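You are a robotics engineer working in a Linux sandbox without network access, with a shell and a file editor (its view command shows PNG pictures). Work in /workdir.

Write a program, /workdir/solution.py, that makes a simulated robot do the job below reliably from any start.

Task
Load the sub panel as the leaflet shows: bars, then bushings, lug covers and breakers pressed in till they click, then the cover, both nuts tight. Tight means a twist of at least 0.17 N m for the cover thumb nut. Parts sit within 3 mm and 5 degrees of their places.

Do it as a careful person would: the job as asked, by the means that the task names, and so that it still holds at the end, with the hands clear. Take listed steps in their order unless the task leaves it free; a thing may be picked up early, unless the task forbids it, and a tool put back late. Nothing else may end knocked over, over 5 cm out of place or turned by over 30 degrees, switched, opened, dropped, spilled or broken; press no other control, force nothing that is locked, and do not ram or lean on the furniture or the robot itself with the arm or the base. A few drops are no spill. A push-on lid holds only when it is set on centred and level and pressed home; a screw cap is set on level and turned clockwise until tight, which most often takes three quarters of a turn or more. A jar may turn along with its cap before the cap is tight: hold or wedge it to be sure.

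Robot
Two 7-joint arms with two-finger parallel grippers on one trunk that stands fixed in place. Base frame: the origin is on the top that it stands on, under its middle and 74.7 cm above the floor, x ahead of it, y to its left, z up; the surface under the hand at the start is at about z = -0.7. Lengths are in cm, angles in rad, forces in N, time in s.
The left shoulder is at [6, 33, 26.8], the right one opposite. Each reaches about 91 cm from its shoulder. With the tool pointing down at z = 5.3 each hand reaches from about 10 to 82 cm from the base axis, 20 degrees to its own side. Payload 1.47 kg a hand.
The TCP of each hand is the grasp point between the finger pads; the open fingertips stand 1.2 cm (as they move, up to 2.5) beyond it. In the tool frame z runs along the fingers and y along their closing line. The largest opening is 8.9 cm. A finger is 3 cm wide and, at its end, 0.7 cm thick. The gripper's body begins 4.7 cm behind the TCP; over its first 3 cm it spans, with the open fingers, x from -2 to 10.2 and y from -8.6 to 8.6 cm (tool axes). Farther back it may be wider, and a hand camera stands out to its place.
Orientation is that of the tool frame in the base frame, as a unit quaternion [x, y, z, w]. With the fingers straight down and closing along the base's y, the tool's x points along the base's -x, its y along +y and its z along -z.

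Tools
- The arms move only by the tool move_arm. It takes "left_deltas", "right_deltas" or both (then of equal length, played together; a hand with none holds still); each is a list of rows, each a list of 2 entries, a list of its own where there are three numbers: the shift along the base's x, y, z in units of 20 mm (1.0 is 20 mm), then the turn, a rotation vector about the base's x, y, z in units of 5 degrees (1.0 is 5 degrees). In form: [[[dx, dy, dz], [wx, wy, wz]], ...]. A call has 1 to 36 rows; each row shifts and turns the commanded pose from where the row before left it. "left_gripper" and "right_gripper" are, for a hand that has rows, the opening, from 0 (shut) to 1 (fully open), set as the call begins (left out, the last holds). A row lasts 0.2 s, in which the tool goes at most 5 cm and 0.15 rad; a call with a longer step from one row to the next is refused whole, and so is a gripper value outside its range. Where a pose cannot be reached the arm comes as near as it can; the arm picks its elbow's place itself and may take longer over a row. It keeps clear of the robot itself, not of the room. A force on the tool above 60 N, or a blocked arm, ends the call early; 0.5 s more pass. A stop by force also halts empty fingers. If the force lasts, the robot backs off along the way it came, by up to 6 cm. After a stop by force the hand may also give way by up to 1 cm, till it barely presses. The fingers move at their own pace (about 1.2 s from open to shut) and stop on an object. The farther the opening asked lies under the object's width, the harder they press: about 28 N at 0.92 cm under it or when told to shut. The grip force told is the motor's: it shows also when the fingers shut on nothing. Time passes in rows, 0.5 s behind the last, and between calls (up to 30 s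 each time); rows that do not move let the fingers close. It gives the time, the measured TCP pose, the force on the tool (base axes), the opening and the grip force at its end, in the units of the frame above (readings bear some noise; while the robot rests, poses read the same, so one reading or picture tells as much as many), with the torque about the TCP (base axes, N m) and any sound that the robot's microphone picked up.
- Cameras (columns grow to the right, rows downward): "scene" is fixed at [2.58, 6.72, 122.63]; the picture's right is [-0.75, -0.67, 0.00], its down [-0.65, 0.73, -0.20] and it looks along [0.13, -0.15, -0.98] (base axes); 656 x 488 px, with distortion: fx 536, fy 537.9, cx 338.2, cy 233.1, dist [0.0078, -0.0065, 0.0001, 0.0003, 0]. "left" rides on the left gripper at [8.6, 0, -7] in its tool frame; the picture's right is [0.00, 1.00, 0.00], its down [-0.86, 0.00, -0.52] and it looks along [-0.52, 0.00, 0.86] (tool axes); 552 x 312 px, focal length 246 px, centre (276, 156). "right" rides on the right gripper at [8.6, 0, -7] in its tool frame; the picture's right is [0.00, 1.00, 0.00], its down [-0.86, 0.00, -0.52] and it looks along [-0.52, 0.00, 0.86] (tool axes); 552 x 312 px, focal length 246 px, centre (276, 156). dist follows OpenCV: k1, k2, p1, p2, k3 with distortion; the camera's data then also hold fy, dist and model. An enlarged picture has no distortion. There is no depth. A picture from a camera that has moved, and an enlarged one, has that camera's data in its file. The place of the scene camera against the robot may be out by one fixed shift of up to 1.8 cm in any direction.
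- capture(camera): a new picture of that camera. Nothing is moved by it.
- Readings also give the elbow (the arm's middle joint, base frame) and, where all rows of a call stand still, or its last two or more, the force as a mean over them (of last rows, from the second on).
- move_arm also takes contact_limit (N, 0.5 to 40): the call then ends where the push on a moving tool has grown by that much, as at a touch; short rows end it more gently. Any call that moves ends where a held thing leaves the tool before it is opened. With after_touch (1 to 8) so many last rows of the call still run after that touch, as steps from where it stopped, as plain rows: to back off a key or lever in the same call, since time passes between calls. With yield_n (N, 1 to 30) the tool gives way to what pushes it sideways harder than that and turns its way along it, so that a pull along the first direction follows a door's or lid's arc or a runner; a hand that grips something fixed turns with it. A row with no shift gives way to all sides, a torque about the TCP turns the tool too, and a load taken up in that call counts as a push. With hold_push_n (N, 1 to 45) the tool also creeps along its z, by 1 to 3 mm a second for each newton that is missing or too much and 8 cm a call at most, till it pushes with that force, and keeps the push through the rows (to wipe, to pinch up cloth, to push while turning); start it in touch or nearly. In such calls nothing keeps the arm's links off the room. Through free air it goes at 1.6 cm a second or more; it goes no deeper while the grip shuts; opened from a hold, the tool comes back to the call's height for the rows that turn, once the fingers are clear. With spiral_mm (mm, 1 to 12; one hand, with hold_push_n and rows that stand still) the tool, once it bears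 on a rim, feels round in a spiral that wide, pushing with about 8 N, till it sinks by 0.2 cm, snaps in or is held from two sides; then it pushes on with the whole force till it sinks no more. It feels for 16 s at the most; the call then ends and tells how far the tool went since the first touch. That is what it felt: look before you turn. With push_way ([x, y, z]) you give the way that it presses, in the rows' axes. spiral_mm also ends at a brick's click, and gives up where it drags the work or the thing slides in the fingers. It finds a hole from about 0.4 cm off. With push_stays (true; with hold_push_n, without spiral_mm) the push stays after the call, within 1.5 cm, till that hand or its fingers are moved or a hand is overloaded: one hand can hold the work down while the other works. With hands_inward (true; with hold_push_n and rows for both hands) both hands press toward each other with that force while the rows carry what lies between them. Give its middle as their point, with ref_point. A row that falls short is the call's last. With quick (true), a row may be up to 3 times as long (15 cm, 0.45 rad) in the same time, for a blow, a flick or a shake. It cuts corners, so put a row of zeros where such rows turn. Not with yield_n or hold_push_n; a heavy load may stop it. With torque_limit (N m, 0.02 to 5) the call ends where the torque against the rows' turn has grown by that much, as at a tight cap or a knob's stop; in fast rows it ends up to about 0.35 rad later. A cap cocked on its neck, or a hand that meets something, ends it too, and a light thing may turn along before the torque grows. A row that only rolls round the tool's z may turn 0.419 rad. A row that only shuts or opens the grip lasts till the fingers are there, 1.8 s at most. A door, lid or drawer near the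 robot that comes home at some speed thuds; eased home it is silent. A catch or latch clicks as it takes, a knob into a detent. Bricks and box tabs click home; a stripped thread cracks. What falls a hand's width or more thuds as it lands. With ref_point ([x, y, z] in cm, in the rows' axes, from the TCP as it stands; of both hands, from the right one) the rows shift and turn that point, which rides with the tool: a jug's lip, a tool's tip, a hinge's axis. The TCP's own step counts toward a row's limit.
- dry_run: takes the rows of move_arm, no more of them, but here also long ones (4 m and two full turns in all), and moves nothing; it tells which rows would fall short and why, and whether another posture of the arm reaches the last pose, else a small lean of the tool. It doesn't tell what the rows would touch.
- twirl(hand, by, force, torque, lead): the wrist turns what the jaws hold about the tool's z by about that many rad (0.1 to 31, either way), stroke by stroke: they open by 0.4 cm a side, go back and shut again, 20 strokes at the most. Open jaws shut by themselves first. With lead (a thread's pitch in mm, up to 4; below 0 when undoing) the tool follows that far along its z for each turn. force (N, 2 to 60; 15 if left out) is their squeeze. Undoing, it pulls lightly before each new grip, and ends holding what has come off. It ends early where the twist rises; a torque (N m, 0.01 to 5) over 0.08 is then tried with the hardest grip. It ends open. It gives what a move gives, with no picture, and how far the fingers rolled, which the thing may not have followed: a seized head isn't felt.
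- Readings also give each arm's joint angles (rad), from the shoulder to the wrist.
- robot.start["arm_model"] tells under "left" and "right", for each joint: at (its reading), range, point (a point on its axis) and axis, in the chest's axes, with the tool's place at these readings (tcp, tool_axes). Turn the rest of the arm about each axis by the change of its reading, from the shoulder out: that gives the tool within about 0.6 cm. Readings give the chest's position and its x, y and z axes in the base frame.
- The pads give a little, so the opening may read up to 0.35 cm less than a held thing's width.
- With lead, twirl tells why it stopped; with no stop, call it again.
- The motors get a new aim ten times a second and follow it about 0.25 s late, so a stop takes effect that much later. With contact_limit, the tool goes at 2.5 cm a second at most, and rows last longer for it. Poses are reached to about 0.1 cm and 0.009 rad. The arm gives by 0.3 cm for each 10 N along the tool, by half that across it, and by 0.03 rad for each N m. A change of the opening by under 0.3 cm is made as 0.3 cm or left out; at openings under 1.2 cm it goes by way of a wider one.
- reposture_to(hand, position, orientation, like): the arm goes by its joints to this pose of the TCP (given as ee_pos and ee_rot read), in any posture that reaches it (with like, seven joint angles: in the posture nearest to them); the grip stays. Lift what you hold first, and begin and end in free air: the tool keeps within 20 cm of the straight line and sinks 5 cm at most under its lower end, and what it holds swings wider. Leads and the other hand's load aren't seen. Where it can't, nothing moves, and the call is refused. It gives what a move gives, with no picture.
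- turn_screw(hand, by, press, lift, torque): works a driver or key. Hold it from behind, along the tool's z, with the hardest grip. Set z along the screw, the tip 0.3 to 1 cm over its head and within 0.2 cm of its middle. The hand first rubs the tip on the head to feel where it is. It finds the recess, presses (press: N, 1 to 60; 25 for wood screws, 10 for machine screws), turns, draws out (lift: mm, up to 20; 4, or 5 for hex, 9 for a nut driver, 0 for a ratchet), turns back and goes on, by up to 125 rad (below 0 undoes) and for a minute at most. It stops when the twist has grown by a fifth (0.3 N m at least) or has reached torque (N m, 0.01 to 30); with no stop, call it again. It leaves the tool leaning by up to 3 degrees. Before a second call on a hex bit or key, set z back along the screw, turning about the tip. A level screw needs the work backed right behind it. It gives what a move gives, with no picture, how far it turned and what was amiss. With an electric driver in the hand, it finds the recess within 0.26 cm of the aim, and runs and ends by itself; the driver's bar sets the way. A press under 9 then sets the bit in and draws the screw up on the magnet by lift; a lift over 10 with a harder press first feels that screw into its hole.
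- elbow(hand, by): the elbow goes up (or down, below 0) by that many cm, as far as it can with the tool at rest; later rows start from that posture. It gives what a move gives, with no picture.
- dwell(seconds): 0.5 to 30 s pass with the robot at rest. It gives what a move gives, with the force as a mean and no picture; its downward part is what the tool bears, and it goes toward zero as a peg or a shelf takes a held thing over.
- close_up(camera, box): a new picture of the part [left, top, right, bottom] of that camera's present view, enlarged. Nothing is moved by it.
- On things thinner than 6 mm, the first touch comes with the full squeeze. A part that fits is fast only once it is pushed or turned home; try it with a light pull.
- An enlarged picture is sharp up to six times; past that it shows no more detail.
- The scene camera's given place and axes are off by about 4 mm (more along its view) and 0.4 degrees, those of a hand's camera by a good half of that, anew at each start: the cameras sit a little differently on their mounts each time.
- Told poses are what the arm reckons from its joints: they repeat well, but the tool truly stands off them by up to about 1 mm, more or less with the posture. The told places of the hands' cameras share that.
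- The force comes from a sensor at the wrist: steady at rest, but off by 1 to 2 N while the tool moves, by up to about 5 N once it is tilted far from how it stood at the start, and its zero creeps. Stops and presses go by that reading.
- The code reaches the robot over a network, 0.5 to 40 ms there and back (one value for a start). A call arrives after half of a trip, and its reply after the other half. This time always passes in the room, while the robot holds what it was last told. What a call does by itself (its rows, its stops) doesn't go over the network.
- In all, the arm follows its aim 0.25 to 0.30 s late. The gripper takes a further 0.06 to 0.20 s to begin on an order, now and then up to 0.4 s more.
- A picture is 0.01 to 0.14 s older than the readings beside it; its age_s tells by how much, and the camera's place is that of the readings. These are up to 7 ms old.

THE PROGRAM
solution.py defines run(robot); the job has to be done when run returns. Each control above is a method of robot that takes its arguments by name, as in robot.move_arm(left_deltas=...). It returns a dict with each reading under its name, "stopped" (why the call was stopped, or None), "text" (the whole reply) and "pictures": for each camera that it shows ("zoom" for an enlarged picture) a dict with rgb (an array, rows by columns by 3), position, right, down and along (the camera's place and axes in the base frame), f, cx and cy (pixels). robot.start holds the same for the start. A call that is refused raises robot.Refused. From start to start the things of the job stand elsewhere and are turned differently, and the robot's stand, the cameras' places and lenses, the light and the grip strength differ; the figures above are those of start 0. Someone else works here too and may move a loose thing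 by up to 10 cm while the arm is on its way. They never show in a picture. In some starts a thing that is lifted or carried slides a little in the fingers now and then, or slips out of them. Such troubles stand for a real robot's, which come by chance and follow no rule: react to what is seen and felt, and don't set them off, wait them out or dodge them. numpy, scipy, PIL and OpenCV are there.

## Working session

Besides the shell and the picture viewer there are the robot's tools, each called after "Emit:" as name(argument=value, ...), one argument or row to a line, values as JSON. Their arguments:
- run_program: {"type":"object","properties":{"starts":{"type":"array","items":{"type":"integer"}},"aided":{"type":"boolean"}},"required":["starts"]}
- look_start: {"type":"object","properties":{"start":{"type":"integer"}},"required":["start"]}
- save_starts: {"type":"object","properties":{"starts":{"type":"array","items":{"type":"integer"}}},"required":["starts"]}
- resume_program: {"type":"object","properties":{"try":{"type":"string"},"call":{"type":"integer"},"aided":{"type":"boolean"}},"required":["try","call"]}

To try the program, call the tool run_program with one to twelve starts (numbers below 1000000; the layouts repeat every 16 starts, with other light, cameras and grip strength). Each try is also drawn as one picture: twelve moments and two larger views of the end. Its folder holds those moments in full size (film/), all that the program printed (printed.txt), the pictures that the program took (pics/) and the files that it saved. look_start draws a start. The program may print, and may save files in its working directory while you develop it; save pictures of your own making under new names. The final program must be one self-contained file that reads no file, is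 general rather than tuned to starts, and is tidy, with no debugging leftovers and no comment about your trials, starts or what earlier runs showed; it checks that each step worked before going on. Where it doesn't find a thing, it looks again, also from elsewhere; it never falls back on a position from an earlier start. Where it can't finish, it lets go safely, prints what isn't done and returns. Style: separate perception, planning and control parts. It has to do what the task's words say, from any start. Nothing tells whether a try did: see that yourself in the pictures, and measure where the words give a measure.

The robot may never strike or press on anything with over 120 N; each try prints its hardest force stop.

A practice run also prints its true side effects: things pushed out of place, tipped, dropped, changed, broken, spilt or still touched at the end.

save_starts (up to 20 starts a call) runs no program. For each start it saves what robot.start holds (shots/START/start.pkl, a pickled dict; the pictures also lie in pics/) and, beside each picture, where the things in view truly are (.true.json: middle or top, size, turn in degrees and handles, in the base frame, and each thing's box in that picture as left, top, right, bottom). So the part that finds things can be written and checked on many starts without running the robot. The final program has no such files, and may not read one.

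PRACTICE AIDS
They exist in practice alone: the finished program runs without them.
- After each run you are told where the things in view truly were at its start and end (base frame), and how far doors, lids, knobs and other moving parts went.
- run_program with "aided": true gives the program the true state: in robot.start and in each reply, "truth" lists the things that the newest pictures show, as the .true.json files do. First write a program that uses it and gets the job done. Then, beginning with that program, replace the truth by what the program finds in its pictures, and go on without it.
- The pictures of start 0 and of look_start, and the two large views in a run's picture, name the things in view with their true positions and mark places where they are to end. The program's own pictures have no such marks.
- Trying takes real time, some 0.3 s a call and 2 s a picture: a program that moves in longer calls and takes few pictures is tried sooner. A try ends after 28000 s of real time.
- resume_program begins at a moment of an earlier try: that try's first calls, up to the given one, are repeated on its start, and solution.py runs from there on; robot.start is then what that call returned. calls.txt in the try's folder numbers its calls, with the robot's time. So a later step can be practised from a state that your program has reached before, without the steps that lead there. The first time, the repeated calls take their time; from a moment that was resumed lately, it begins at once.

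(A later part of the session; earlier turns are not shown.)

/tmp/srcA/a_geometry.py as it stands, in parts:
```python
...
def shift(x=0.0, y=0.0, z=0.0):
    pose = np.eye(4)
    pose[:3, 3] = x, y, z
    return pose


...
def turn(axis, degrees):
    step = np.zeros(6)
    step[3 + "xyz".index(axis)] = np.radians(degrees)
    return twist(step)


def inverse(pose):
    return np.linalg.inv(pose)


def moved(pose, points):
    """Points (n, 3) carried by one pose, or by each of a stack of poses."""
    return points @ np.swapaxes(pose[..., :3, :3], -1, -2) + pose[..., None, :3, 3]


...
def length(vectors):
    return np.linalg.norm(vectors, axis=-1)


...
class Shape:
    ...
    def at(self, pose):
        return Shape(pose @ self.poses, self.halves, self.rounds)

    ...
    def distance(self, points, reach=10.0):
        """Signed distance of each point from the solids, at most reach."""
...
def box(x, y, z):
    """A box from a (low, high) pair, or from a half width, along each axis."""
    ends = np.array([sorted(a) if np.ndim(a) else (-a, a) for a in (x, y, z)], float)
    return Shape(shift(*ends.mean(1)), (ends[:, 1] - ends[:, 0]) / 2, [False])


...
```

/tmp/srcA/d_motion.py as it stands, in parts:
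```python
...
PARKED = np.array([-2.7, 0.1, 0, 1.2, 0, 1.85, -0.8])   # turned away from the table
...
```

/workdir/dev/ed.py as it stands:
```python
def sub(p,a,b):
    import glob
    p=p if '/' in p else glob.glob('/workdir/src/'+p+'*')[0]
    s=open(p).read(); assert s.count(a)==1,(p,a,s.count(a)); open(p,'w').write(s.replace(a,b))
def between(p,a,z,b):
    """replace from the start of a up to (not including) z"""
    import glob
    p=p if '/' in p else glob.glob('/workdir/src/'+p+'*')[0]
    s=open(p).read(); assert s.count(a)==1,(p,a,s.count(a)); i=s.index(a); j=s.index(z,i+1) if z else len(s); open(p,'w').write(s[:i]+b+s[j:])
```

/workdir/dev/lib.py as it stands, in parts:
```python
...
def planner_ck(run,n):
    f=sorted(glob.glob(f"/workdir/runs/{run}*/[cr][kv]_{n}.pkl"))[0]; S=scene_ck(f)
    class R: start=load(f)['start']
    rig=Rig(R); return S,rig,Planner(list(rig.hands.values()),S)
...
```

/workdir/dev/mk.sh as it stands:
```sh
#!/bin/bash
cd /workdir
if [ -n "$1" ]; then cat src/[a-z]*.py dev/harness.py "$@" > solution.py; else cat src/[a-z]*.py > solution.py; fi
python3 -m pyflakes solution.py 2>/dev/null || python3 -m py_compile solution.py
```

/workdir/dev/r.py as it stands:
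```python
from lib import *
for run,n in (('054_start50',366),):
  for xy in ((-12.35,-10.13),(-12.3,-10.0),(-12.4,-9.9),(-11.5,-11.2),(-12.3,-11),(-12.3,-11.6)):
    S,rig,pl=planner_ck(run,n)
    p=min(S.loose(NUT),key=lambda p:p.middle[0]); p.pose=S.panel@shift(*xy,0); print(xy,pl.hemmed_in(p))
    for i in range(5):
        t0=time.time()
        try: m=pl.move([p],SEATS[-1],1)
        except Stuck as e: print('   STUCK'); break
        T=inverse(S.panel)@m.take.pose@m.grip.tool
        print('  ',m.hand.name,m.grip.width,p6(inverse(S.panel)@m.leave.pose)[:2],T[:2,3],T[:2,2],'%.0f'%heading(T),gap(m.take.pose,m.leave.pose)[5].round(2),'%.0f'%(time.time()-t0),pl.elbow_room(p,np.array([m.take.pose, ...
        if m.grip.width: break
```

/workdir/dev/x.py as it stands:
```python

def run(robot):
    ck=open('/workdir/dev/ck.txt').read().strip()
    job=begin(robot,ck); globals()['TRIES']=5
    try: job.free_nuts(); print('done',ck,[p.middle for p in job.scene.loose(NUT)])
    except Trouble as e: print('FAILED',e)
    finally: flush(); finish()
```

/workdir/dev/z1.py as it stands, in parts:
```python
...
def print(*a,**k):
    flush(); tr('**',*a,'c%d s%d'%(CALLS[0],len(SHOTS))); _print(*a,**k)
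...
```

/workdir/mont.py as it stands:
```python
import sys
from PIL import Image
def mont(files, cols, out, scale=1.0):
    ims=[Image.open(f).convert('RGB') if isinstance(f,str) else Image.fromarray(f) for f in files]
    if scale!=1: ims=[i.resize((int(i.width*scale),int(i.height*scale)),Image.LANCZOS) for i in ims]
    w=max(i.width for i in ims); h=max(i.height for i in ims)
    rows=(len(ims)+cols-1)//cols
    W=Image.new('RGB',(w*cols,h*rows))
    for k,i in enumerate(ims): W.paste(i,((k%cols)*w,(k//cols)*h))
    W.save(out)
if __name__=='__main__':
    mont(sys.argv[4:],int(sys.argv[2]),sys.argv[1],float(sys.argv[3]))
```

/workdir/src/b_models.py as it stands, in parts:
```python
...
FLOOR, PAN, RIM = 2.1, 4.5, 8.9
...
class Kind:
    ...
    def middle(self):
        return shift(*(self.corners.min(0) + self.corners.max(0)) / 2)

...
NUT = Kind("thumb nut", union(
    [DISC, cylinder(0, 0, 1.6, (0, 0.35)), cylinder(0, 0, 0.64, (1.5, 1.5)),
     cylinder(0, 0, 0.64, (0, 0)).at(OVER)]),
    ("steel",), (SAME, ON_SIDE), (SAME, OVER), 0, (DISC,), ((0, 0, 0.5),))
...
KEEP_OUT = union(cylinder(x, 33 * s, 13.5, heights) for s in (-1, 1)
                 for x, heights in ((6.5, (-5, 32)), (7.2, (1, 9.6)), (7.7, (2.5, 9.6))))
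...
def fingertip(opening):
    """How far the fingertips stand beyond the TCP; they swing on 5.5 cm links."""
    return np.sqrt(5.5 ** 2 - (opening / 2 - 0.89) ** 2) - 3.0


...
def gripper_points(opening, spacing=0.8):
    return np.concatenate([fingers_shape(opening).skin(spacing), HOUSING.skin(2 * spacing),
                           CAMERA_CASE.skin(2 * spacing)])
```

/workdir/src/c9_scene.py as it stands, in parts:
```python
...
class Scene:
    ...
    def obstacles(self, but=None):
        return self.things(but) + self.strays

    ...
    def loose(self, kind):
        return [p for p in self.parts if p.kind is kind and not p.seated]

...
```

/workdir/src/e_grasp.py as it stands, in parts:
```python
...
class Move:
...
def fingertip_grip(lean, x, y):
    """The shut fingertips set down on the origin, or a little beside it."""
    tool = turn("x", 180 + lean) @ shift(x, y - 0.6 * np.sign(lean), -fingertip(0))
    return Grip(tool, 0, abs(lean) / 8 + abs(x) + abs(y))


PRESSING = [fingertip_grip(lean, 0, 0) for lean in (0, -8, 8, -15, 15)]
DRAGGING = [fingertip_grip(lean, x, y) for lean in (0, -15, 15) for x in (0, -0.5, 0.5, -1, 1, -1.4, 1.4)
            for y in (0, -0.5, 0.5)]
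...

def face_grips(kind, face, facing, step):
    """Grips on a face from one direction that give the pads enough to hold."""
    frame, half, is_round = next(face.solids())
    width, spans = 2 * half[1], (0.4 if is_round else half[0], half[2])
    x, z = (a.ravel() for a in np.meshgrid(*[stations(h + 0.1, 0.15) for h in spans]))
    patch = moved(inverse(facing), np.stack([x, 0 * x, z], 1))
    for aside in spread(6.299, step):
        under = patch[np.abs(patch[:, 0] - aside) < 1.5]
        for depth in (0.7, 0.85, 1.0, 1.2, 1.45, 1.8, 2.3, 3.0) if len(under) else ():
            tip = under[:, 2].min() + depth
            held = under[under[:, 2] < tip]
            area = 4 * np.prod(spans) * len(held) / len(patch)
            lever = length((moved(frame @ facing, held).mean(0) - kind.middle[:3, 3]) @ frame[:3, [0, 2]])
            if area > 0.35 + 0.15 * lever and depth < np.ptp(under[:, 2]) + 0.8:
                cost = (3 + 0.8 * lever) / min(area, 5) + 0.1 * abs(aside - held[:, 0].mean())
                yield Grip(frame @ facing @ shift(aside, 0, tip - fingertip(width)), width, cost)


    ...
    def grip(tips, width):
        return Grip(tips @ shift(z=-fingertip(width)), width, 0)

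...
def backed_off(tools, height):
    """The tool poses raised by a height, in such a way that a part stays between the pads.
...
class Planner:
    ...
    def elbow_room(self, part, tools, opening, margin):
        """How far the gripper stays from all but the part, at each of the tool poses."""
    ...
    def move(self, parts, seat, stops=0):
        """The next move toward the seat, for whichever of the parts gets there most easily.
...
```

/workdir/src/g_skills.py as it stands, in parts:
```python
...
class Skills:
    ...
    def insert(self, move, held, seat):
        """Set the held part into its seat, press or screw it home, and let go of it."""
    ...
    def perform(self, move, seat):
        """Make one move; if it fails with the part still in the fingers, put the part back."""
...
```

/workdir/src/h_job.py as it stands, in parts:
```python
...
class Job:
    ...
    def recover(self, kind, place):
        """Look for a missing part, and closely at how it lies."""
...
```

```bash
cd /workdir && cat > dev/r2.py <<'E'
from lib import *
S,rig,pl=planner_ck('054_start50',366)
p=min(S.loose(NUT),key=lambda p:p.middle[0])
names={'keep':KEEP_OUT,'panel':box(15.25, 8.75, (FLOOR, RIM)).at(S.panel),'obst':S.obstacles(p)}
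for y in (-10.8,-11.1,-11.5,-12,-12.5,-13,-14):
  for lean in (-15,15,-25,25,-35,35):
    A=np.arange(0,360,10)
    tools=np.array([S.panel@shift(-12.35,y,1.5)@turn('z',a)@fingertip_grip(lean,0,0).tool for a in A])
    r=pl.elbow_room(p,tools,0,-0.5); k=r.argmax()
    print(y,lean,'%5.2f@%3d'%(r.max(),A[k]),{n:np.array([s.distance(moved(backed_off(tools[k],h),gripper_points(0,0.35)),3).min() for h in (0,2.5,5)]).round(2).tolist() for n,s in names.items()})
E
cd dev && python3 r2.py
```

```text
-10.8 -15 -0.05@270 {'keep': [0.47999998927116394, 1.4500000476837158, 2.119999885559082], 'panel': [-0.05000000074505806, 0.550000011920929, 0.550000011920929], 'obst': [-0.05000000074505806, 0.550000011920929, 0.550000011920929]}
-10.8 15 -0.24@ 60 {'keep': [0.28999999165534973, 0.4399999976158142, 0.6499999761581421], 'panel': [-0.23999999463558197, 0.4300000071525574, 0.7699999809265137], 'obst': [-0.11999999731779099, 0.4300000071525574, 0.7699999809265137]}
-10.8 -25  0.15@260 {'keep': [0.6000000238418579, 1.75, 2.890000104904175], 'panel': [0.15000000596046448, 0.5600000023841858, 0.7699999809265137], 'obst': [0.15000000596046448, 0.5600000023841858, 0.7699999809265137]}
-10.8 25  0.09@ 50 {'keep': [0.1899999976158142, 0.41999998688697815, 0.8399999737739563], 'panel': [0.09000000357627869, 0.8600000143051147, 1.6100000143051147], 'obst': [0.09000000357627869, 0.8600000143051147, 1.6100000143051147]}
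-10.8 -35  0.25@250 {'keep': [0.25, 1.9299999475479126, 3.0], 'panel': [0.25999999046325684, 0.8600000143051147, 1.4600000381469727], 'obst': [0.25999999046325684, 0.8600000143051147, 1.4600000381469727]}
-10.8 35 -0.28@ 40 {'keep': [-0.2800000011920929, 0.05999999865889549, 0.8100000023841858], 'panel': [-0.11999999731779099, 1.5800000429153442, 2.9200000762939453], 'obst': [0.05999999865889549, 1.5800000429153442, 2.9200000762939453]}
-11.1 -15  0.11@270 {'keep': [0.20999999344348907, 1.4299999475479126, 1.9500000476837158], 'panel': [0.10999999940395355, 0.8299999833106995, 0.8500000238418579], 'obst': [0.15000000596046448, 0.8299999833106995, 0.8500000238418579]}
-11.1 15 -0.07@ 60 {'keep': [0.07000000029802322, 0.23999999463558197, 0.46000000834465027], 'panel': [-0.07000000029802322, 0.7300000190734863, 1.0700000524520874], 'obst': [-0.07000000029802322, 0.7300000190734863, 1.0700000524520874]}
-11.1 -25  0.44@260 {'keep': [0.6000000238418579, 1.7400000095367432, 2.890000104904175], 'panel': [0.4399999976158142, 0.8600000143051147, 1.0700000524520874], 'obst': [0.4399999976158142, 0.8600000143051147, 1.0700000524520874]}
-11.1 25  0.33@ 60 {'keep': [0.6600000262260437, 1.2300000190734863, 1.9199999570846558], 'panel': [0.33000001311302185, 1.0199999809265137, 1.600000023841858], 'obst': [0.33000001311302185, 1.0199999809265137, 1.600000023841858]}
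-11.1 -35  0.35@260 {'keep': [1.9199999570846558, 3.0, 3.0], 'panel': [0.3499999940395355, 0.9800000190734863, 1.2899999618530273], 'obst': [0.3499999940395355, 0.9800000190734863, 1.2899999618530273]}
-11.1 35 -0.45@ 40 {'keep': [-0.44999998807907104, -0.03999999910593033, 0.7699999809265137], 'panel': [-0.009999999776482582, 1.8799999952316284, 3.0], 'obst': [-0.009999999776482582, 1.8799999952316284, 3.0]}
-11.5 -15 -0.15@270 {'keep': [-0.15000000596046448, 1.2699999809265137, 1.6200000047683716], 'panel': [0.11999999731779099, 1.0299999713897705, 1.25], 'obst': [0.11999999731779099, 1.0299999713897705, 1.25]}
-11.5 15  0.09@ 70 {'keep': [0.23000000417232513, 0.6100000143051147, 1.0199999809265137], 'panel': [0.09000000357627869, 1.1200000047683716, 1.350000023841858], 'obst': [0.09000000357627869, 1.1200000047683716, 1.350000023841858]}
-11.5 -25  0.60@260 {'keep': [0.6000000238418579, 1.75, 2.890000104904175], 'panel': [0.800000011920929, 1.2599999904632568, 1.4700000286102295], 'obst': [0.800000011920929, 1.2599999904632568, 1.4700000286102295]}
-11.5 25  0.39@ 60 {'keep': [0.4399999976158142, 1.059999942779541, 1.7899999618530273], 'panel': [0.38999998569488525, 1.4199999570846558, 2.0], 'obst': [0.5400000214576721, 1.4199999570846558, 2.0]}
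-11.5 -35  0.35@260 {'keep': [1.6399999856948853, 3.0, 3.0], 'panel': [0.3499999940395355, 1.3799999952316284, 1.690000057220459], 'obst': [0.36000001430511475, 1.3799999952316284, 1.690000057220459]}
-11.5 35 -0.49@ 80 {'keep': [2.25, 3.0, 3.0], 'panel': [-0.49000000953674316, 1.149999976158142, 1.690000057220459], 'obst': [0.2800000011920929, 1.149999976158142, 1.690000057220459]}
-12 -15 -0.25@270 {'keep': [-0.25, 0.8299999833106995, 1.2000000476837158], 'panel': [0.5600000023841858, 1.399999976158142, 1.75], 'obst': [0.5600000023841858, 1.399999976158142, 1.75]}
-12 15  0.37@ 80 {'keep': [0.5600000023841858, 1.190000057220459, 1.7400000095367432], 'panel': [0.3700000047683716, 1.659999966621399, 1.7799999713897705], 'obst': [0.3700000047683716, 1.659999966621399, 1.7799999713897705]}
-12 -25  0.46@260 {'keep': [0.46000000834465027, 1.7899999618530273, 2.5299999713897705], 'panel': [1.2699999809265137, 1.7599999904632568, 1.9700000286102295], 'obst': [1.2599999904632568, 1.7599999904632568, 1.9700000286102295]}
-12 25  0.39@ 90 {'keep': [0.9399999976158142, 2.609999895095825, 3.0], 'panel': [0.38999998569488525, 0.4000000059604645, 1.75], 'obst': [0.4000000059604645, 0.4000000059604645, 1.75]}
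-12 -35  0.36@250 {'keep': [0.36000001430511475, 2.0799999237060547, 3.0], 'panel': [0.4000000059604645, 2.059999942779541, 2.6600000858306885], 'obst': [0.4000000059604645, 2.059999942779541, 2.6600000858306885]}
-12 35 -0.49@ 70 {'keep': [1.8300000429153442, 2.8399999141693115, 3.0], 'panel': [-0.49000000953674316, 2.009999990463257, 2.6600000858306885], 'obst': [1.0, 2.059999942779541, 2.6600000858306885]}
-12.5 -15 -0.43@270 {'keep': [-0.4300000071525574, 0.4099999964237213, 0.800000011920929], 'panel': [1.059999942779541, 1.8300000429153442, 2.25], 'obst': [1.059999942779541, 1.8300000429153442, 2.25]}
-12.5 15  0.10@ 80 {'keep': [0.10000000149011612, 0.9800000190734863, 1.5499999523162842], 'panel': [0.7799999713897705, 2.1600000858306885, 2.2799999713897705], 'obst': [0.7799999713897705, 2.1600000858306885, 2.2799999713897705]}
-12.5 -25  0.27@260 {'keep': [0.27000001072883606, 1.5299999713897705, 2.190000057220459], 'panel': [1.399999976158142, 2.259999990463257, 2.4700000286102295], 'obst': [1.1200000047683716, 2.2300000190734863, 2.4700000286102295]}
-12.5 25  0.39@ 90 {'keep': [0.5799999833106995, 2.2300000190734863, 3.0], 'panel': [0.38999998569488525, 0.8999999761581421, 2.25], 'obst': [0.8999999761581421, 0.8999999761581421, 2.25]}
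-12.5 -35  0.45@250 {'keep': [0.44999998807907104, 2.190000057220459, 3.0], 'panel': [0.7900000214576721, 2.559999942779541, 3.0], 'obst': [0.7900000214576721, 2.359999895095825, 3.0]}
-12.5 35 -0.12@ 50 {'keep': [-0.05999999865889549, 1.0499999523162842, 2.3499999046325684], 'panel': [-0.11999999731779099, 2.25, 3.0], 'obst': [-0.10999999940395355, 2.25, 3.0]}
-13 -15 -0.52@270 {'keep': [-0.5199999809265137, -0.0, 0.4099999964237213], 'panel': [1.5499999523162842, 2.2899999618530273, 2.75], 'obst': [0.949999988079071, 2.2899999618530273, 2.75]}
-13 15 -0.25@ 80 {'keep': [-0.25, 0.800000011920929, 1.190000057220459], 'panel': [1.0399999618530273, 2.6600000858306885, 2.7799999713897705], 'obst': [0.9399999976158142, 2.559999942779541, 2.7799999713897705]}
-13 -25  0.27@280 {'keep': [0.27000001072883606, 1.6299999952316284, 2.6600000858306885], 'panel': [0.4000000059604645, 0.7200000286102295, 2.119999885559082], 'obst': [0.4000000059604645, 0.7200000286102295, 2.119999885559082]}
-13 25  0.39@ 70 {'keep': [0.5400000214576721, 1.7200000286102295, 2.240000009536743], 'panel': [0.38999998569488525, 2.819999933242798, 3.0], 'obst': [0.9200000166893005, 2.569999933242798, 3.0]}
-13 -35  0.58@250 {'keep': [0.5799999833106995, 2.0799999237060547, 3.0], 'panel': [1.2599999904632568, 3.0, 3.0], 'obst': [0.8999999761581421, 2.6600000858306885, 3.0]}
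-13 35 -0.18@ 50 {'keep': [-0.18000000715255737, 1.0099999904632568, 2.240000009536743], 'panel': [0.05000000074505806, 2.5199999809265137, 3.0], 'obst': [0.05000000074505806, 2.5199999809265137, 3.0]}
-14 -15 -0.85@260 {'keep': [-0.8500000238418579, -0.6000000238418579, -0.28999999165534973], 'panel': [2.2100000381469727, 3.0, 3.0], 'obst': [0.9200000166893005, 3.0, 3.0]}
-14 15 -0.58@ 90 {'keep': [-0.6800000071525574, -0.20000000298023224, 0.2199999988079071], 'panel': [1.0399999618530273, 2.5299999713897705, 3.0], 'obst': [0.9300000071525574, 2.5299999713897705, 3.0]}
-14 -25 -0.20@270 {'keep': [-0.20000000298023224, 0.699999988079071, 1.659999966621399], 'panel': [1.399999976158142, 2.990000009536743, 3.0], 'obst': [0.9100000262260437, 2.950000047683716, 3.0]}
-14 25 -0.02@ 70 {'keep': [-0.019999999552965164, 1.0499999523162842, 1.5700000524520874], 'panel': [0.38999998569488525, 2.890000104904175, 3.0], 'obst': [0.8999999761581421, 3.0, 3.0]}
-14 -35  0.46@260 {'keep': [0.46000000834465027, 1.8700000047683716, 3.0], 'panel': [0.8799999952316284, 3.0, 3.0], 'obst': [0.8799999952316284, 3.0, 3.0]}
-14 35 -0.32@ 50 {'keep': [-0.3199999928474426, 1.0399999618530273, 1.7999999523162842], 'panel': [0.7300000190734863, 3.0, 3.0], 'obst': [0.7300000190734863, 3.0, 3.0]}
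```

```bash
cd /workdir && python3 - <<'E'
import sys; sys.path.insert(0,'dev')
from ed import *
sub('e_','tool = turn("x", 180 + lean) @ shift(x, y - 0.6 * np.sign(lean), -fingertip(0))','tool = shift(x, y) @ turn("x", 180 + lean) @ shift(0, -0.6 * np.sign(lean), -fingertip(0))')
between('e_','DRAGGING = [','\n\n\ndef face_grips','''DRAGGING = [fingertip_grip(lean, x, y) for lean in (0, -28, 28)
            for x in (0, -0.5, 0.5, -1, 1) for y in (0, -0.4, 0.4)]
FINGERTIPS = box(1.55, 0.9, 0.1).at(shift(z=fingertip(0)))''')
E
cd dev && python3 r.py
```

```text
(-12.35, -10.13) True
   left 0 [-13.156 -11.96 ] [-12.322 -11.301] [-0.407  0.235] 60 0.25 24 [0.152 0.152]
   right 0 [ -9.   -14.74] [-12.946 -11.96 ] [-0.469  0.   ] -90 0.0 20 [0.277 1.151]
   right 2.64 [ -0.058 -17.092] [ -8.811 -14.066] [ 0. -0.] 74 -0.84 5 [0.517 1.5  ]
(-12.3, -10.0) True
   right 0 [-13.106 -11.83 ] [-11.873 -11.091] [-0.462  0.082] -100 0.25 22 [0.346 0.151]
   right 0 [ -8.95 -14.61] [-12.896 -11.83 ] [-0.469  0.   ] -90 0.0 22 [0.38  1.125]
   right 2.64 [ -0.058 -17.092] [ -8.855 -14.273] [ 0. -0.] 74 -0.84 5 [0.406 1.5  ]
(-12.4, -9.9) True
   right 0 [-13.206 -11.73 ] [-11.973 -10.991] [-0.462  0.082] -100 0.25 22 [0.246 0.14 ]
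   right 0 [ -9.05 -14.51] [-12.996 -11.73 ] [-0.469  0.   ] -90 0.0 20 [0.28  1.116]
   right 2.64 [ -0.058 -17.092] [ -8.955 -14.173] [ 0. -0.] 74 -0.84 5 [0.412 1.5  ]
(-11.5, -11.2) True
   right 0 [ -7.89  -14.659] [-11.467 -12.221] [-0.462  0.082] -100 0.0 23 [0.787 1.5  ]
   right 2.64 [27.728  9.137] [ -7.418 -15.221] [-0.455  0.542] 130 -1.29 4 [1.349 1.5  ]
(-12.3, -11) True
   right 0 [ -8.69  -14.459] [-12.18  -11.529] [-0.462  0.082] -100 0.0 23 [0.621 1.5  ]
   right 2.64 [ -0.058 -17.092] [ -8.69  -14.459] [0. 0.] 70 -0.76 6 [0.517 1.5  ]
(-12.3, -11.6) True
   right 0 [ -8.69  -15.059] [-12.093 -11.636] [-0.462  0.082] -100 0.0 23 [0.711 1.5  ]
   right 2.64 [ -0.058 -17.092] [ -8.569 -15.129] [-0.433  0.25 ] -30 -1.11 5 [1.436 1.5  ]
```

```bash
cd /workdir && dev/mk.sh dev/z1.py dev/x.py
```

```text
(no output)
```

Emit:
resume_program(
  try="054_start50",
  call=366,
  aided=true,
)

```text
start 50: the program ran to its end; ended at 742 s after 158 calls; force stops 0; side effects: none; picture: runs/058_start50/film.png
truly, at the start (base frame, cm): silver neutral bar middle [57.1, -22.1, 0.2], turned -88.0 degrees; copper ground bar middle [47.2, -0.1, 0.2], turned -93.0 degrees; gray panel cover middle [44.9, 56.2, 2.1], turned -17.0 degrees; black double breaker middle [32.3, -23.5, 1.9], turned -50.0 degrees; gray single breaker middle [29.6, -8.7, 0.7], turned -44.0 degrees; black single breaker middle [19.4, -30.7, 0.7], turned -153.0 degrees; gray double breaker middle [44.3, 23.3, 1.9], turned -5.0 degrees; white single breaker middle [12.5, -9.1, 0.7], turned -81.0 degrees; black single breaker middle [49.3, -19.5, 0.7], turned 97.0 degrees; black cable bushing middle [41.7, 6.1, 0.6], turned -128.0 degrees; yellow lug cover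 middle [12.5, 24.4, 0.5], turned 66.0 degrees; cover thumb nut middle [18.3, 26.7, 0.2], turned 108.0 degrees; black cable bushing middle [6.5, 21.9, 0.6], turned -42.0 degrees; yellow lug cover middle [45.1, 34.1, 0.5], turned 21.0 degrees; leaflet middle [64.8, 19.4, 12.7], turned -87.0 degrees; panel cover rest middle [41.8, 52.4, 0.1], turned -89.0 degrees
truly, at the end (base frame, cm): silver neutral bar middle [57.1, -22.1, 0.2], turned -88.0 degrees; copper ground bar middle [47.2, -0.1, 0.2], turned -93.0 degrees; gray panel cover middle [44.9, 56.2, 2.1], turned -17.0 degrees; black double breaker middle [32.3, -23.5, 1.9], turned -50.0 degrees; gray single breaker middle [29.6, -8.7, 0.7], turned -44.0 degrees; black single breaker middle [19.4, -30.7, 0.7], turned -153.0 degrees; gray double breaker middle [44.3, 23.3, 1.9], turned -5.0 degrees; white single breaker middle [12.5, -9.1, 0.7], turned -81.0 degrees; black single breaker middle [49.3, -19.5, 0.7], turned 97.0 degrees; black cable bushing middle [33.0, 2.7, 1.9], turned -21.0 degrees; yellow lug cover middle [25.7, 27.6, 4.4], turned 94.0 degrees; cover thumb nut middle [13.8, 22.5, 0.2], turned 123.0 degrees; yellow lug cover middle [30.9, 28.0, 4.4], turned 4.0 degrees; cover thumb nut middle [24.9, 33.1, 0.2], turned 67.0 degrees
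done /workdir/runs/054_start50/ck_366.pkl [array([24.85, 33.15,  0.29]), array([13.77, 22.54,  0.21])]
```

```bash
cd /workdir && cut -c1-200 runs/058_start50/trace.txt
```

```text
thumb nut right to [16 27]up1 from [18.1 26.7 0.2] up1.0 w0.0 tilt28 cost31 c366 t26
  seen [0.09 -0.14 0.08] [0 0 0] s0  [-0.00 -0.00 0.00]0.97 [0.00 -0.00 0.00]0.97
    [16.88,26.17>3.29] 3.28/3 3.29/3 3.27/4 3.29/4
  search [15.1 22.1 8.3]
  review [15 22] c427 t106 gone [] new ['thumb nut[16.1 27.2 0.3]up1.0'] missing [] strays 5
  spot [16 27 0] [2] c438 s17+3 t128 [16.1 27.1 0.2] tilt0 sup0.67 [('thumb nut', 0)]
thumb nut right to [14 23]up1 from [16.1 27.1 0.2] up1.0 w0.0 tilt28 cost24 c438 t151
  seen [-0.05 -0.04 0.11] [0 -0 0] s20  [0.02 0.02 -0.06]0.99 [0.00 0.00 -0.01]0.98
    [16.14,26.56>3.32] 3.32/3 3.32/3 3.31/4 3.31/4
  search [14.0 17.5 8.2]
  review [14 18] c493 t231 gone [] new ['thumb nut[13.8 22.5 0.2]up1.0'] missing [] strays 5
  spot [14 23 0] [2] c524 s39+4 t281 [13.8 22.5 0.2] tilt0 sup0.81 [('thumb nut', 0)]
** done /workdir/runs/054_start50/ck_366.pkl [array([24.85, 33.15,  0.29]), array([13.77, 22.54,  0.21])] c524 s43
```

```bash
cd /workdir && python3 - <<'E'
import sys; sys.path.insert(0,'dev')
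from ed import *
between('h_','''        try:
            self.skills.perform(move, seat)''','    def free_nuts','''        try:
            self.skills.perform(move, seat)
            if move.grip.width:
                return
            place = move.part.middle
        except Lost as trouble:
            print(f"Looking again: {trouble}.")
            self.planner.slippery.append(move.grip)
            hand = max(self.hands, key=lambda hand: length(hand.posture - PARKED))
            place = (hand.pose @ inverse(move.grip.tool))[:3, 3]
        self.scene.parts.remove(move.part)
        self.recover(move.part.kind, place)

''')
E
rm -rf data/src_w12; cp -r src data/src_w12; dev/mk.sh dev/z1.py; df -h . | tail -1
```

```text
/dev/vda        252G   12G   70G  15% /
```

Emit:
run_program(
  starts=[80,81,82,83,84,85,86,87,88,89,90,91],
  aided=true,
)

```text
start 80: the simulator could not run this start; take another

start 81: the simulator could not run this start; take another

start 82: the simulator could not run this start; take another

start 83: the simulator could not run this start; take another

start 84: the simulator could not run this start; take another

start 85: the program ran to its end; ended at 2803 s after 1470 calls; force stops 0; side effects: none; picture: runs/059_start85/film.png
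truly, at the start (base frame, cm): silver neutral bar middle [36.3, -20.5, -0.1], turned 9.0 degrees; copper ground bar middle [55.8, -14.8, -0.1], turned 165.0 degrees; gray panel cover middle [48.1, 57.6, 1.8], turned 11.0 degrees; black double breaker middle [34.4, -8.5, 1.6], turned -26.0 degrees; gray single breaker middle [6.3, -10.6, 0.4], turned -147.0 degrees; black single breaker middle [18.8, -6.2, 0.4], turned 21.0 degrees; gray double breaker middle [23.3, -17.9, 1.6], turned -142.0 degrees; white single breaker middle [51.7, -26.1, 0.4], turned 105.0 degrees; black single breaker middle [20.2, -34.0, 0.4], turned -162.0 degrees; black cable bushing middle [43.4, 17.3, 0.3], turned -51.0 degrees; yellow lug cover middle [10.5, 15.0, 0.2], turned 12.0 degrees; cover thumb nut middle [15.5, 29.2, -0.1], turned -15.0 degrees; black cable bushing middle [38.4, 31.4, 0.3], turned -89.0 degrees; yellow lug cover middle [50.3, 29.5, 0.2], turned 146.0 degrees; cover thumb nut middle [42.5, 25.0, -0.1], turned -24.0 degrees; leaflet middle [66.4, 16.5, 12.4], turned -90.0 degrees
truly, at the end (base frame, cm): silver neutral bar middle [37.1, 13.6, 4.4], turned 87.0 degrees; copper ground bar middle [24.5, 14.3, 4.4], turned 87.0 degrees; gray panel cover middle [30.8, 13.8, 9.3], turned 87.0 degrees; black double breaker middle [31.2, 21.5, 6.9], turned -93.0 degrees; gray single breaker middle [31.0, 17.7, 6.9], turned -93.0 degrees; black single breaker middle [30.9, 15.2, 6.9], turned -93.0 degrees; gray double breaker middle [30.7, 11.4, 6.9], turned -93.0 degrees; white single breaker middle [30.5, 7.6, 6.9], turned -93.0 degrees; black single breaker middle [30.4, 5.0, 6.9], turned -93.0 degrees; black cable bushing middle [33.2, 1.2, 1.6], turned 45.0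 degrees; cover thumb nut middle [38.6, 27.1, 9.1], turned -135.0 degrees; black cable bushing middle [27.2, 1.5, 1.6], turned -89.0 degrees; yellow lug cover middle [34.0, 26.6, 4.1], turned -3.0 degrees; cover thumb nut middle [23.1, 0.7, 9.1], turned 95.0 degrees
Trying again: the 15 A breaker does not click in.
Trying again: the 15 A breaker does not click in.
The panel is loaded and both nuts are tight.

start 86: the simulator could not run this start; take another

start 87: the simulator could not run this start; take another

start 88: the simulator could not run this start; take another

start 89: the program ran to its end; ended at 2512 s after 1356 calls; force stops 0; side effects: none; picture: runs/059_start89/film.png
truly, at the start (base frame, cm): silver neutral bar middle [32.8, -4.8, 0.6], turned 40.0 degrees; copper ground bar middle [47.9, 2.8, 0.6], turned 105.0 degrees; gray panel cover middle [36.8, 55.9, 2.2], turned -132.0 degrees; black double breaker middle [46.1, -17.6, 2.3], turned 68.0 degrees; gray single breaker middle [17.2, -22.5, 1.0], turned -62.0 degrees; black single breaker middle [13.7, 3.8, 1.0], turned 48.0 degrees; gray double breaker middle [16.1, -8.6, 2.3], turned -3.0 degrees; white single breaker middle [28.8, -27.9, 1.0], turned -98.0 degrees; black single breaker middle [61.9, -18.2, 1.0], turned -142.0 degrees; black cable bushing middle [37.6, 16.3, 0.9], turned 159.0 degrees; yellow lug cover middle [41.6, 22.2, 0.8], turned -4.0 degrees; cover thumb nut middle [43.1, 33.2, 0.5], turned -24.0 degrees; yellow lug cover middle [42.8, 15.7, 0.8], turned -113.0 degrees; cover thumb nut middle [42.2, 1.2, 0.5], turned 83.0 degrees; leaflet middle [61.4, 14.9, 13.0], turned -80.0 degrees
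truly, at the end (base frame, cm): silver neutral bar middle [32.6, 13.4, 5.1], turned 96.0 degrees; copper ground bar middle [20.1, 12.0, 5.1], turned 96.0 degrees; gray panel cover middle [26.4, 12.6, 10.0], turned 96.0 degrees; black double breaker middle [25.5, 20.3, 7.6], turned -85.0 degrees; gray single breaker middle [26.0, 16.5, 7.6], turned -83.0 degrees; black single breaker middle [27.3, 3.9, 7.6], turned -84.0 degrees; gray double breaker middle [26.6, 10.2, 7.6], turned -84.0 degrees; white single breaker middle [27.0, 6.4, 7.6], turned -84.0 degrees; black single breaker middle [26.2, 14.0, 7.6], turned -83.0 degrees; black cable bushing middle [24.7, -0.1, 2.2], turned -110.0 degrees; yellow lug cover middle [22.4, 25.2, 4.7], turned -83.0 degrees; cover thumb nut middle [20.8, -1.6, 9.7], turned -104.0 degrees; yellow lug cover middle [27.6, 25.7, 4.7], turned -174.0 degrees; cover thumb nut middle [32.0, 27.0, 9.7], turned 98.0 degrees
Trying again: the GFI breaker lies otherwise than was thought.
Looking again: the part slipped out of the fingers.
The panel is loaded and both nuts are tight.

start 90: the simulator could not run this start; take another

start 91: the simulator could not run this start; take another
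```

```bash
cd /workdir; ls -d runs/059* runs/06* 2>/dev/null; for d in runs/059*; do echo $d $(ls $d | wc -l) $(du -sh $d | cut -f1); done; df -h . | tail -1; free -g | head -2; cmp <(cat src/[a-z]*.py dev/harness.py dev/z1.py) solution.py && echo same
```

```text
runs/059_start80
runs/059_start81
runs/059_start82
runs/059_start83
runs/059_start84
runs/059_start85
runs/059_start86
runs/059_start87
runs/059_start88
runs/059_start89
runs/059_start90
runs/059_start91
runs/059_start80 6 18M
runs/059_start81 6 20M
runs/059_start82 4 18M
runs/059_start83 6 21M
runs/059_start84 6 19M
runs/059_start85 39 173M
runs/059_start86 3 16M
runs/059_start87 6 19M
runs/059_start88 6 17M
runs/059_start89 41 179M
runs/059_start90 6 19M
runs/059_start91 3 21M
/dev/vda        252G   13G   69G  16% /
               total        used        free      shared  buff/cache   available
Mem:               3           0           3           0           0           3
same
```

```bash
cd /workdir && grep -n -B6 -A3 "does not click" runs/059_start85/trace.txt | cut -c1-330; echo; grep -n -B4 -A6 "^\*\* [TL][ro]" runs/059_start89/trace.txt | cut -c1-220
```

```text
73-15 A breaker left to [30 -14]up1 from [30.0 -14.0 0.3] up0.0 w7.6 tilt30 cost15 c897 t4604
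74-  seen [0.29 0.24 -0.17] [0 -0 -0] s181  [-0.04 -0.02 0.04]0.87 [-0.01 -0.08 0.08]0.83 [0.03 0.06 -0.00]0.90
75-15 A breaker left SEAT from [30.0 -14.0 2.4] up1.0 w4.4 tilt0 cost7 c927 t4657
76-  seen [0.06 0.11 -0.26] [-0 -0 -0] s185  [-0.01 0.01 0.02]0.93 [-0.01 -0.00 0.02]0.88 [-0.01 -0.05 0.00]0.85
77-  inhand [0.00 -0.04 -0.01] [0.3 0.0 0.4] 0.83 s189 panel [0.01 -0.02 0.05] 0.79
78-    [0.05,-0.02>0.98] 0.95/4 0.95/4 spiral[-0.23,0.13>0.42] 0.42/4 0.42/5 | 0.41/7 0.39/12 0.37/16 0.33/21 0.30/26(6) 0.26/28 0.24/33(5) 0.25/38(5) 0.24/44(4) 0.23/44 0.22/52(8) 0.36/18(6) 0.42/5(10) 0.41/4(7) 0.40/3(5) 0.40/2(5)
79:** Trying again: the 15 A breaker does not click in. c983 s191
80-15 A breaker left SEAT from [30.0 -14.0 2.4] up1.0 w4.4 tilt0 cost7 c983 t4764
81-  seen [-0.12 -0.04 -0.17] [0 -0 0] s191  [-0.00 -0.02 -0.01]0.77 [-0.01 0.00 0.01]0.77 [-0.04 -0.04 -0.00]0.66
82-  inhand [-0.00 -0.06 -0.01] [0.6 0.0 0.2] 0.74 s195 panel [0.10 -0.00 0.07] 0.77
83-    [-0.03,0.04>1.31] 1.26/1 1.19/1 1.12/2 1.07/2 0.91/1 0.82/2 0.77/2 0.66/2 0.60/2 0.58/2 0.58/2 spiral[-0.35,-0.23>0.08] 0.07/4 0.07/4 | 0.07/7 0.06/13 0.01/17(4) 0.00/24(6) 0.00/28(6) -0.01/34(7) -0.02/38(8) -0.02/43(9) 0.00/46(8) 0.00/50(8) 0.05/11(12) 0.05/6(10) 0.06/2(9) 0.06/5(7) 0.06/1(7)
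84:** Trying again: the 15 A breaker does not click in. c1045 s197
85-15 A breaker left SEAT from [30.0 -14.0 2.4] up1.0 w4.4 tilt0 cost12 c1045 t4904
86-  seen [-0.05 0.03 -0.29] [-0 -0 1] s197  [-0.00 -0.01 0.08]0.88 [-0.00 -0.00 0.05]0.84 [0.00 0.01 0.00]0.93
87-  inhand [-0.00 -0.04 -0.00] [0.4 0.0 0.2] 0.87 s201 panel [-0.00 -0.03 0.06] 0.80

64-GFI breaker right to [32 -14]up1 from [28.8 -27.9 0.9] up0.0 w7.6 tilt60 cost21 c755 t4267
65-  seen [-0.02 0.04 0.14] [-0 0 0] s166  [0.01 -0.01 0.01]0.91 [0.01 0.00 -0.02]0.89 [-0.01 0.05 -0.00]0.97
66-GFI breaker left SEAT from [32.0 -14.0 3.1] up1.0 w4.4 tilt0 cost7 c783 t4319
67-  seen [-0.65 1.32 -0.13] [0 0 -0] s170 
68:** Trying again: the GFI breaker lies otherwise than was thought. c795 s171
69-GFI breaker left SEAT from [31.3 -12.7 2.9] up1.0 w4.4 tilt0 cost7 c795 t4338
70-  seen [0.01 0.00 -0.00] [0 0 -0] s171  [0.01 0.01 -0.01]0.82 [0.01 -0.01 0.04]0.79 [0.00 -0.02 0.00]0.73
71:** Looking again: the part slipped out of the fingers. c808 s175
72-  search [31.3 -12.7 8.6]
73-  review [31 -13] c838 t4391 gone [] new ['GFI breaker[30.5 -9.7 1.1]up0.0'] missing [] strays 7
74-  spot [30 -10 1] [2] c847 s191+4 t4411 [30.5 -9.7 1.0] tilt90 sup0.87 [('e breaker', 90)]
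75-GFI breaker left to [35 -14]up0 from [30.5 -9.7 1.0] up0.0 w7.6 tilt0 cost23 c847 t4436
76-  seen [0.03 0.08 -0.11] [-0 0 -0] s195  [-0.02 -0.00 -0.01]0.95 [0.01 -0.01 0.05]0.93 [-0.06 0.01 -0.00]0.91
77-GFI breaker left to [32 -14]up1 from [32.0 -14.0 1.0] up0.0 w7.6 tilt45 cost18 c874 t4501
```

```bash
cd /workdir && for s in 80 81 82 83 86 91; do echo "== $s: $(ls runs/059_start$s | tr '\n' ' ')  pics $(ls runs/059_start$s/pics | wc -l)"; ls -lt --time-style=+%H:%M:%S runs/059_start$s/pics | sed -n 2p | awk '{print $6,$7}'; tail -n 2 runs/059_start$s/trace.txt 2>/dev/null | cut -c1-160; cat runs/059_start$s/printed.txt 2>/dev/null | tail -3; done; grep -o " c[0-9]* t[0-9]*" runs/059_start85/trace.txt | tr '\n' ' '; echo; sed -n 87,92p runs/059_start85/trace.txt | cut -c1-300
```

```text
== 80: ck_118.pkl pics printed.txt rv_118.pkl solution.py trace.txt   pics 150
00:00:00 000_left.json
  review [32 0] c118 t3010 gone [] new  missing [] strays 7
neutral bar right SEAT from [40.1 -51.7 0.3] up1.0 w1.1 tilt0 cost9 c118 t3011
== 81: ck_117.pkl pics printed.txt rv_117.pkl solution.py trace.txt   pics 150
00:00:00 000_left.json
  review [32 0] c117 t2985 gone [] new  missing [] strays 7
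neutral bar right SEAT from [59.5 -41.1 0.6] up1.0 w1.1 tilt0 cost9 c117 t2987
== 82: pics printed.txt rv_123.pkl solution.py   pics 150
00:00:00 000_left.json
== 83: ck_116.pkl pics printed.txt rv_116.pkl solution.py trace.txt   pics 142
00:00:00 000_left.json
  review [32 0] c116 t2996 gone [] new  missing [] strays 3
neutral bar left SEAT from [57.2 -1.6 -0.3] up1.0 w1.1 tilt0 cost12 c116 t2998
== 86: pics printed.txt solution.py   pics 126
00:00:00 000_left.json
== 91: pics printed.txt solution.py   pics 150
00:00:00 000_left.json
 c121 t2998  c121 t2999  c157 t3074  c193 t3135  c249 t3236  c307 t3339  c360 t3435  c433 t3611  c457 t3735  c506 t3840  c540 t3907  c572 t3963  c625 t4089  c652 t4152  c685 t4208  c725 t4279  c756 t4334  c801 t4416  c831 t4468  c876 t4558  c897 t4604  c927 t4657  c983 t4764  c1045 t4904  c1094 t4992  c1124 t5055  c1162 t5124  c1294 t5420  c1317 t5457  c1470 t5763 
  inhand [-0.00 -0.04 -0.00] [0.4 0.0 0.2] 0.87 s201 panel [-0.00 -0.03 0.06] 0.80
    [-0.06,-0.05>0.68] 0.67/2 0.59/2 0.42/-0 0.39/1 0.19/-0 0.10/-0 0.01/2 -0.00/4 | -0.00/6 -0.01/12 -0.01/16(5) -0.02/22(6) -0.02/28(7) -0.12/30(7)! -0.11/5(8) -0.11/2(7) -0.11/3(5) -0.11/2(5) -0.11/0
  shows True [0.04 0.04 -0.02] 0.86 s203 [('[0.0 -0.1 0.1]', 0)]
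thumb nut right to [30 -14]up1 from [15.4 29.2 -0.1] up1.0 w2.6 tilt15 cost25 c1094 t4992
  seen [0.15 0.05 0.05] [-0 0 -0] s204  [-0.14 -0.03 -0.17]0.93 [0.02 -0.00 0.02]0.94 [0.04 0.03 -0.00]1.00
cover left SEAT from [48.0 57.6 1.6] up1.0 w5.3 tilt2 cost12 c1124 t5055
```

```bash
cd /workdir && cat dev/sh.py && cd dev && python3 sh.py 059_start85 189 190 195 196 201 202
```

```text
from lib import *
V=shots(sys.argv[1]); D=load(glob.glob(f'/workdir/runs/{sys.argv[1]}*/shots.pkl')[0]); ims=[]
for i in map(int,sys.argv[2:]):
    items=[(PANEL if n=='panel' else K[n].shape,T) for n,T in D[i].get('fits',[])]
    im=overlay(V[i],items,union(s.at(T) for s,T in items if s is not PANEL).grown(-0.03),1,0.2); cv2.putText(im,str(i),(4,14),0,0.5,(255,255,0),1); ims.append(im)
while len(ims)%min(3,len(ims)): ims.append(ims[0]*0)
c=min(3,len(ims)); cv2.imwrite('/workdir/pics/a.png',np.vstack([np.hstack(ims[k:k+c]) for k in range(0,len(ims),c)])[...,::-1])
```

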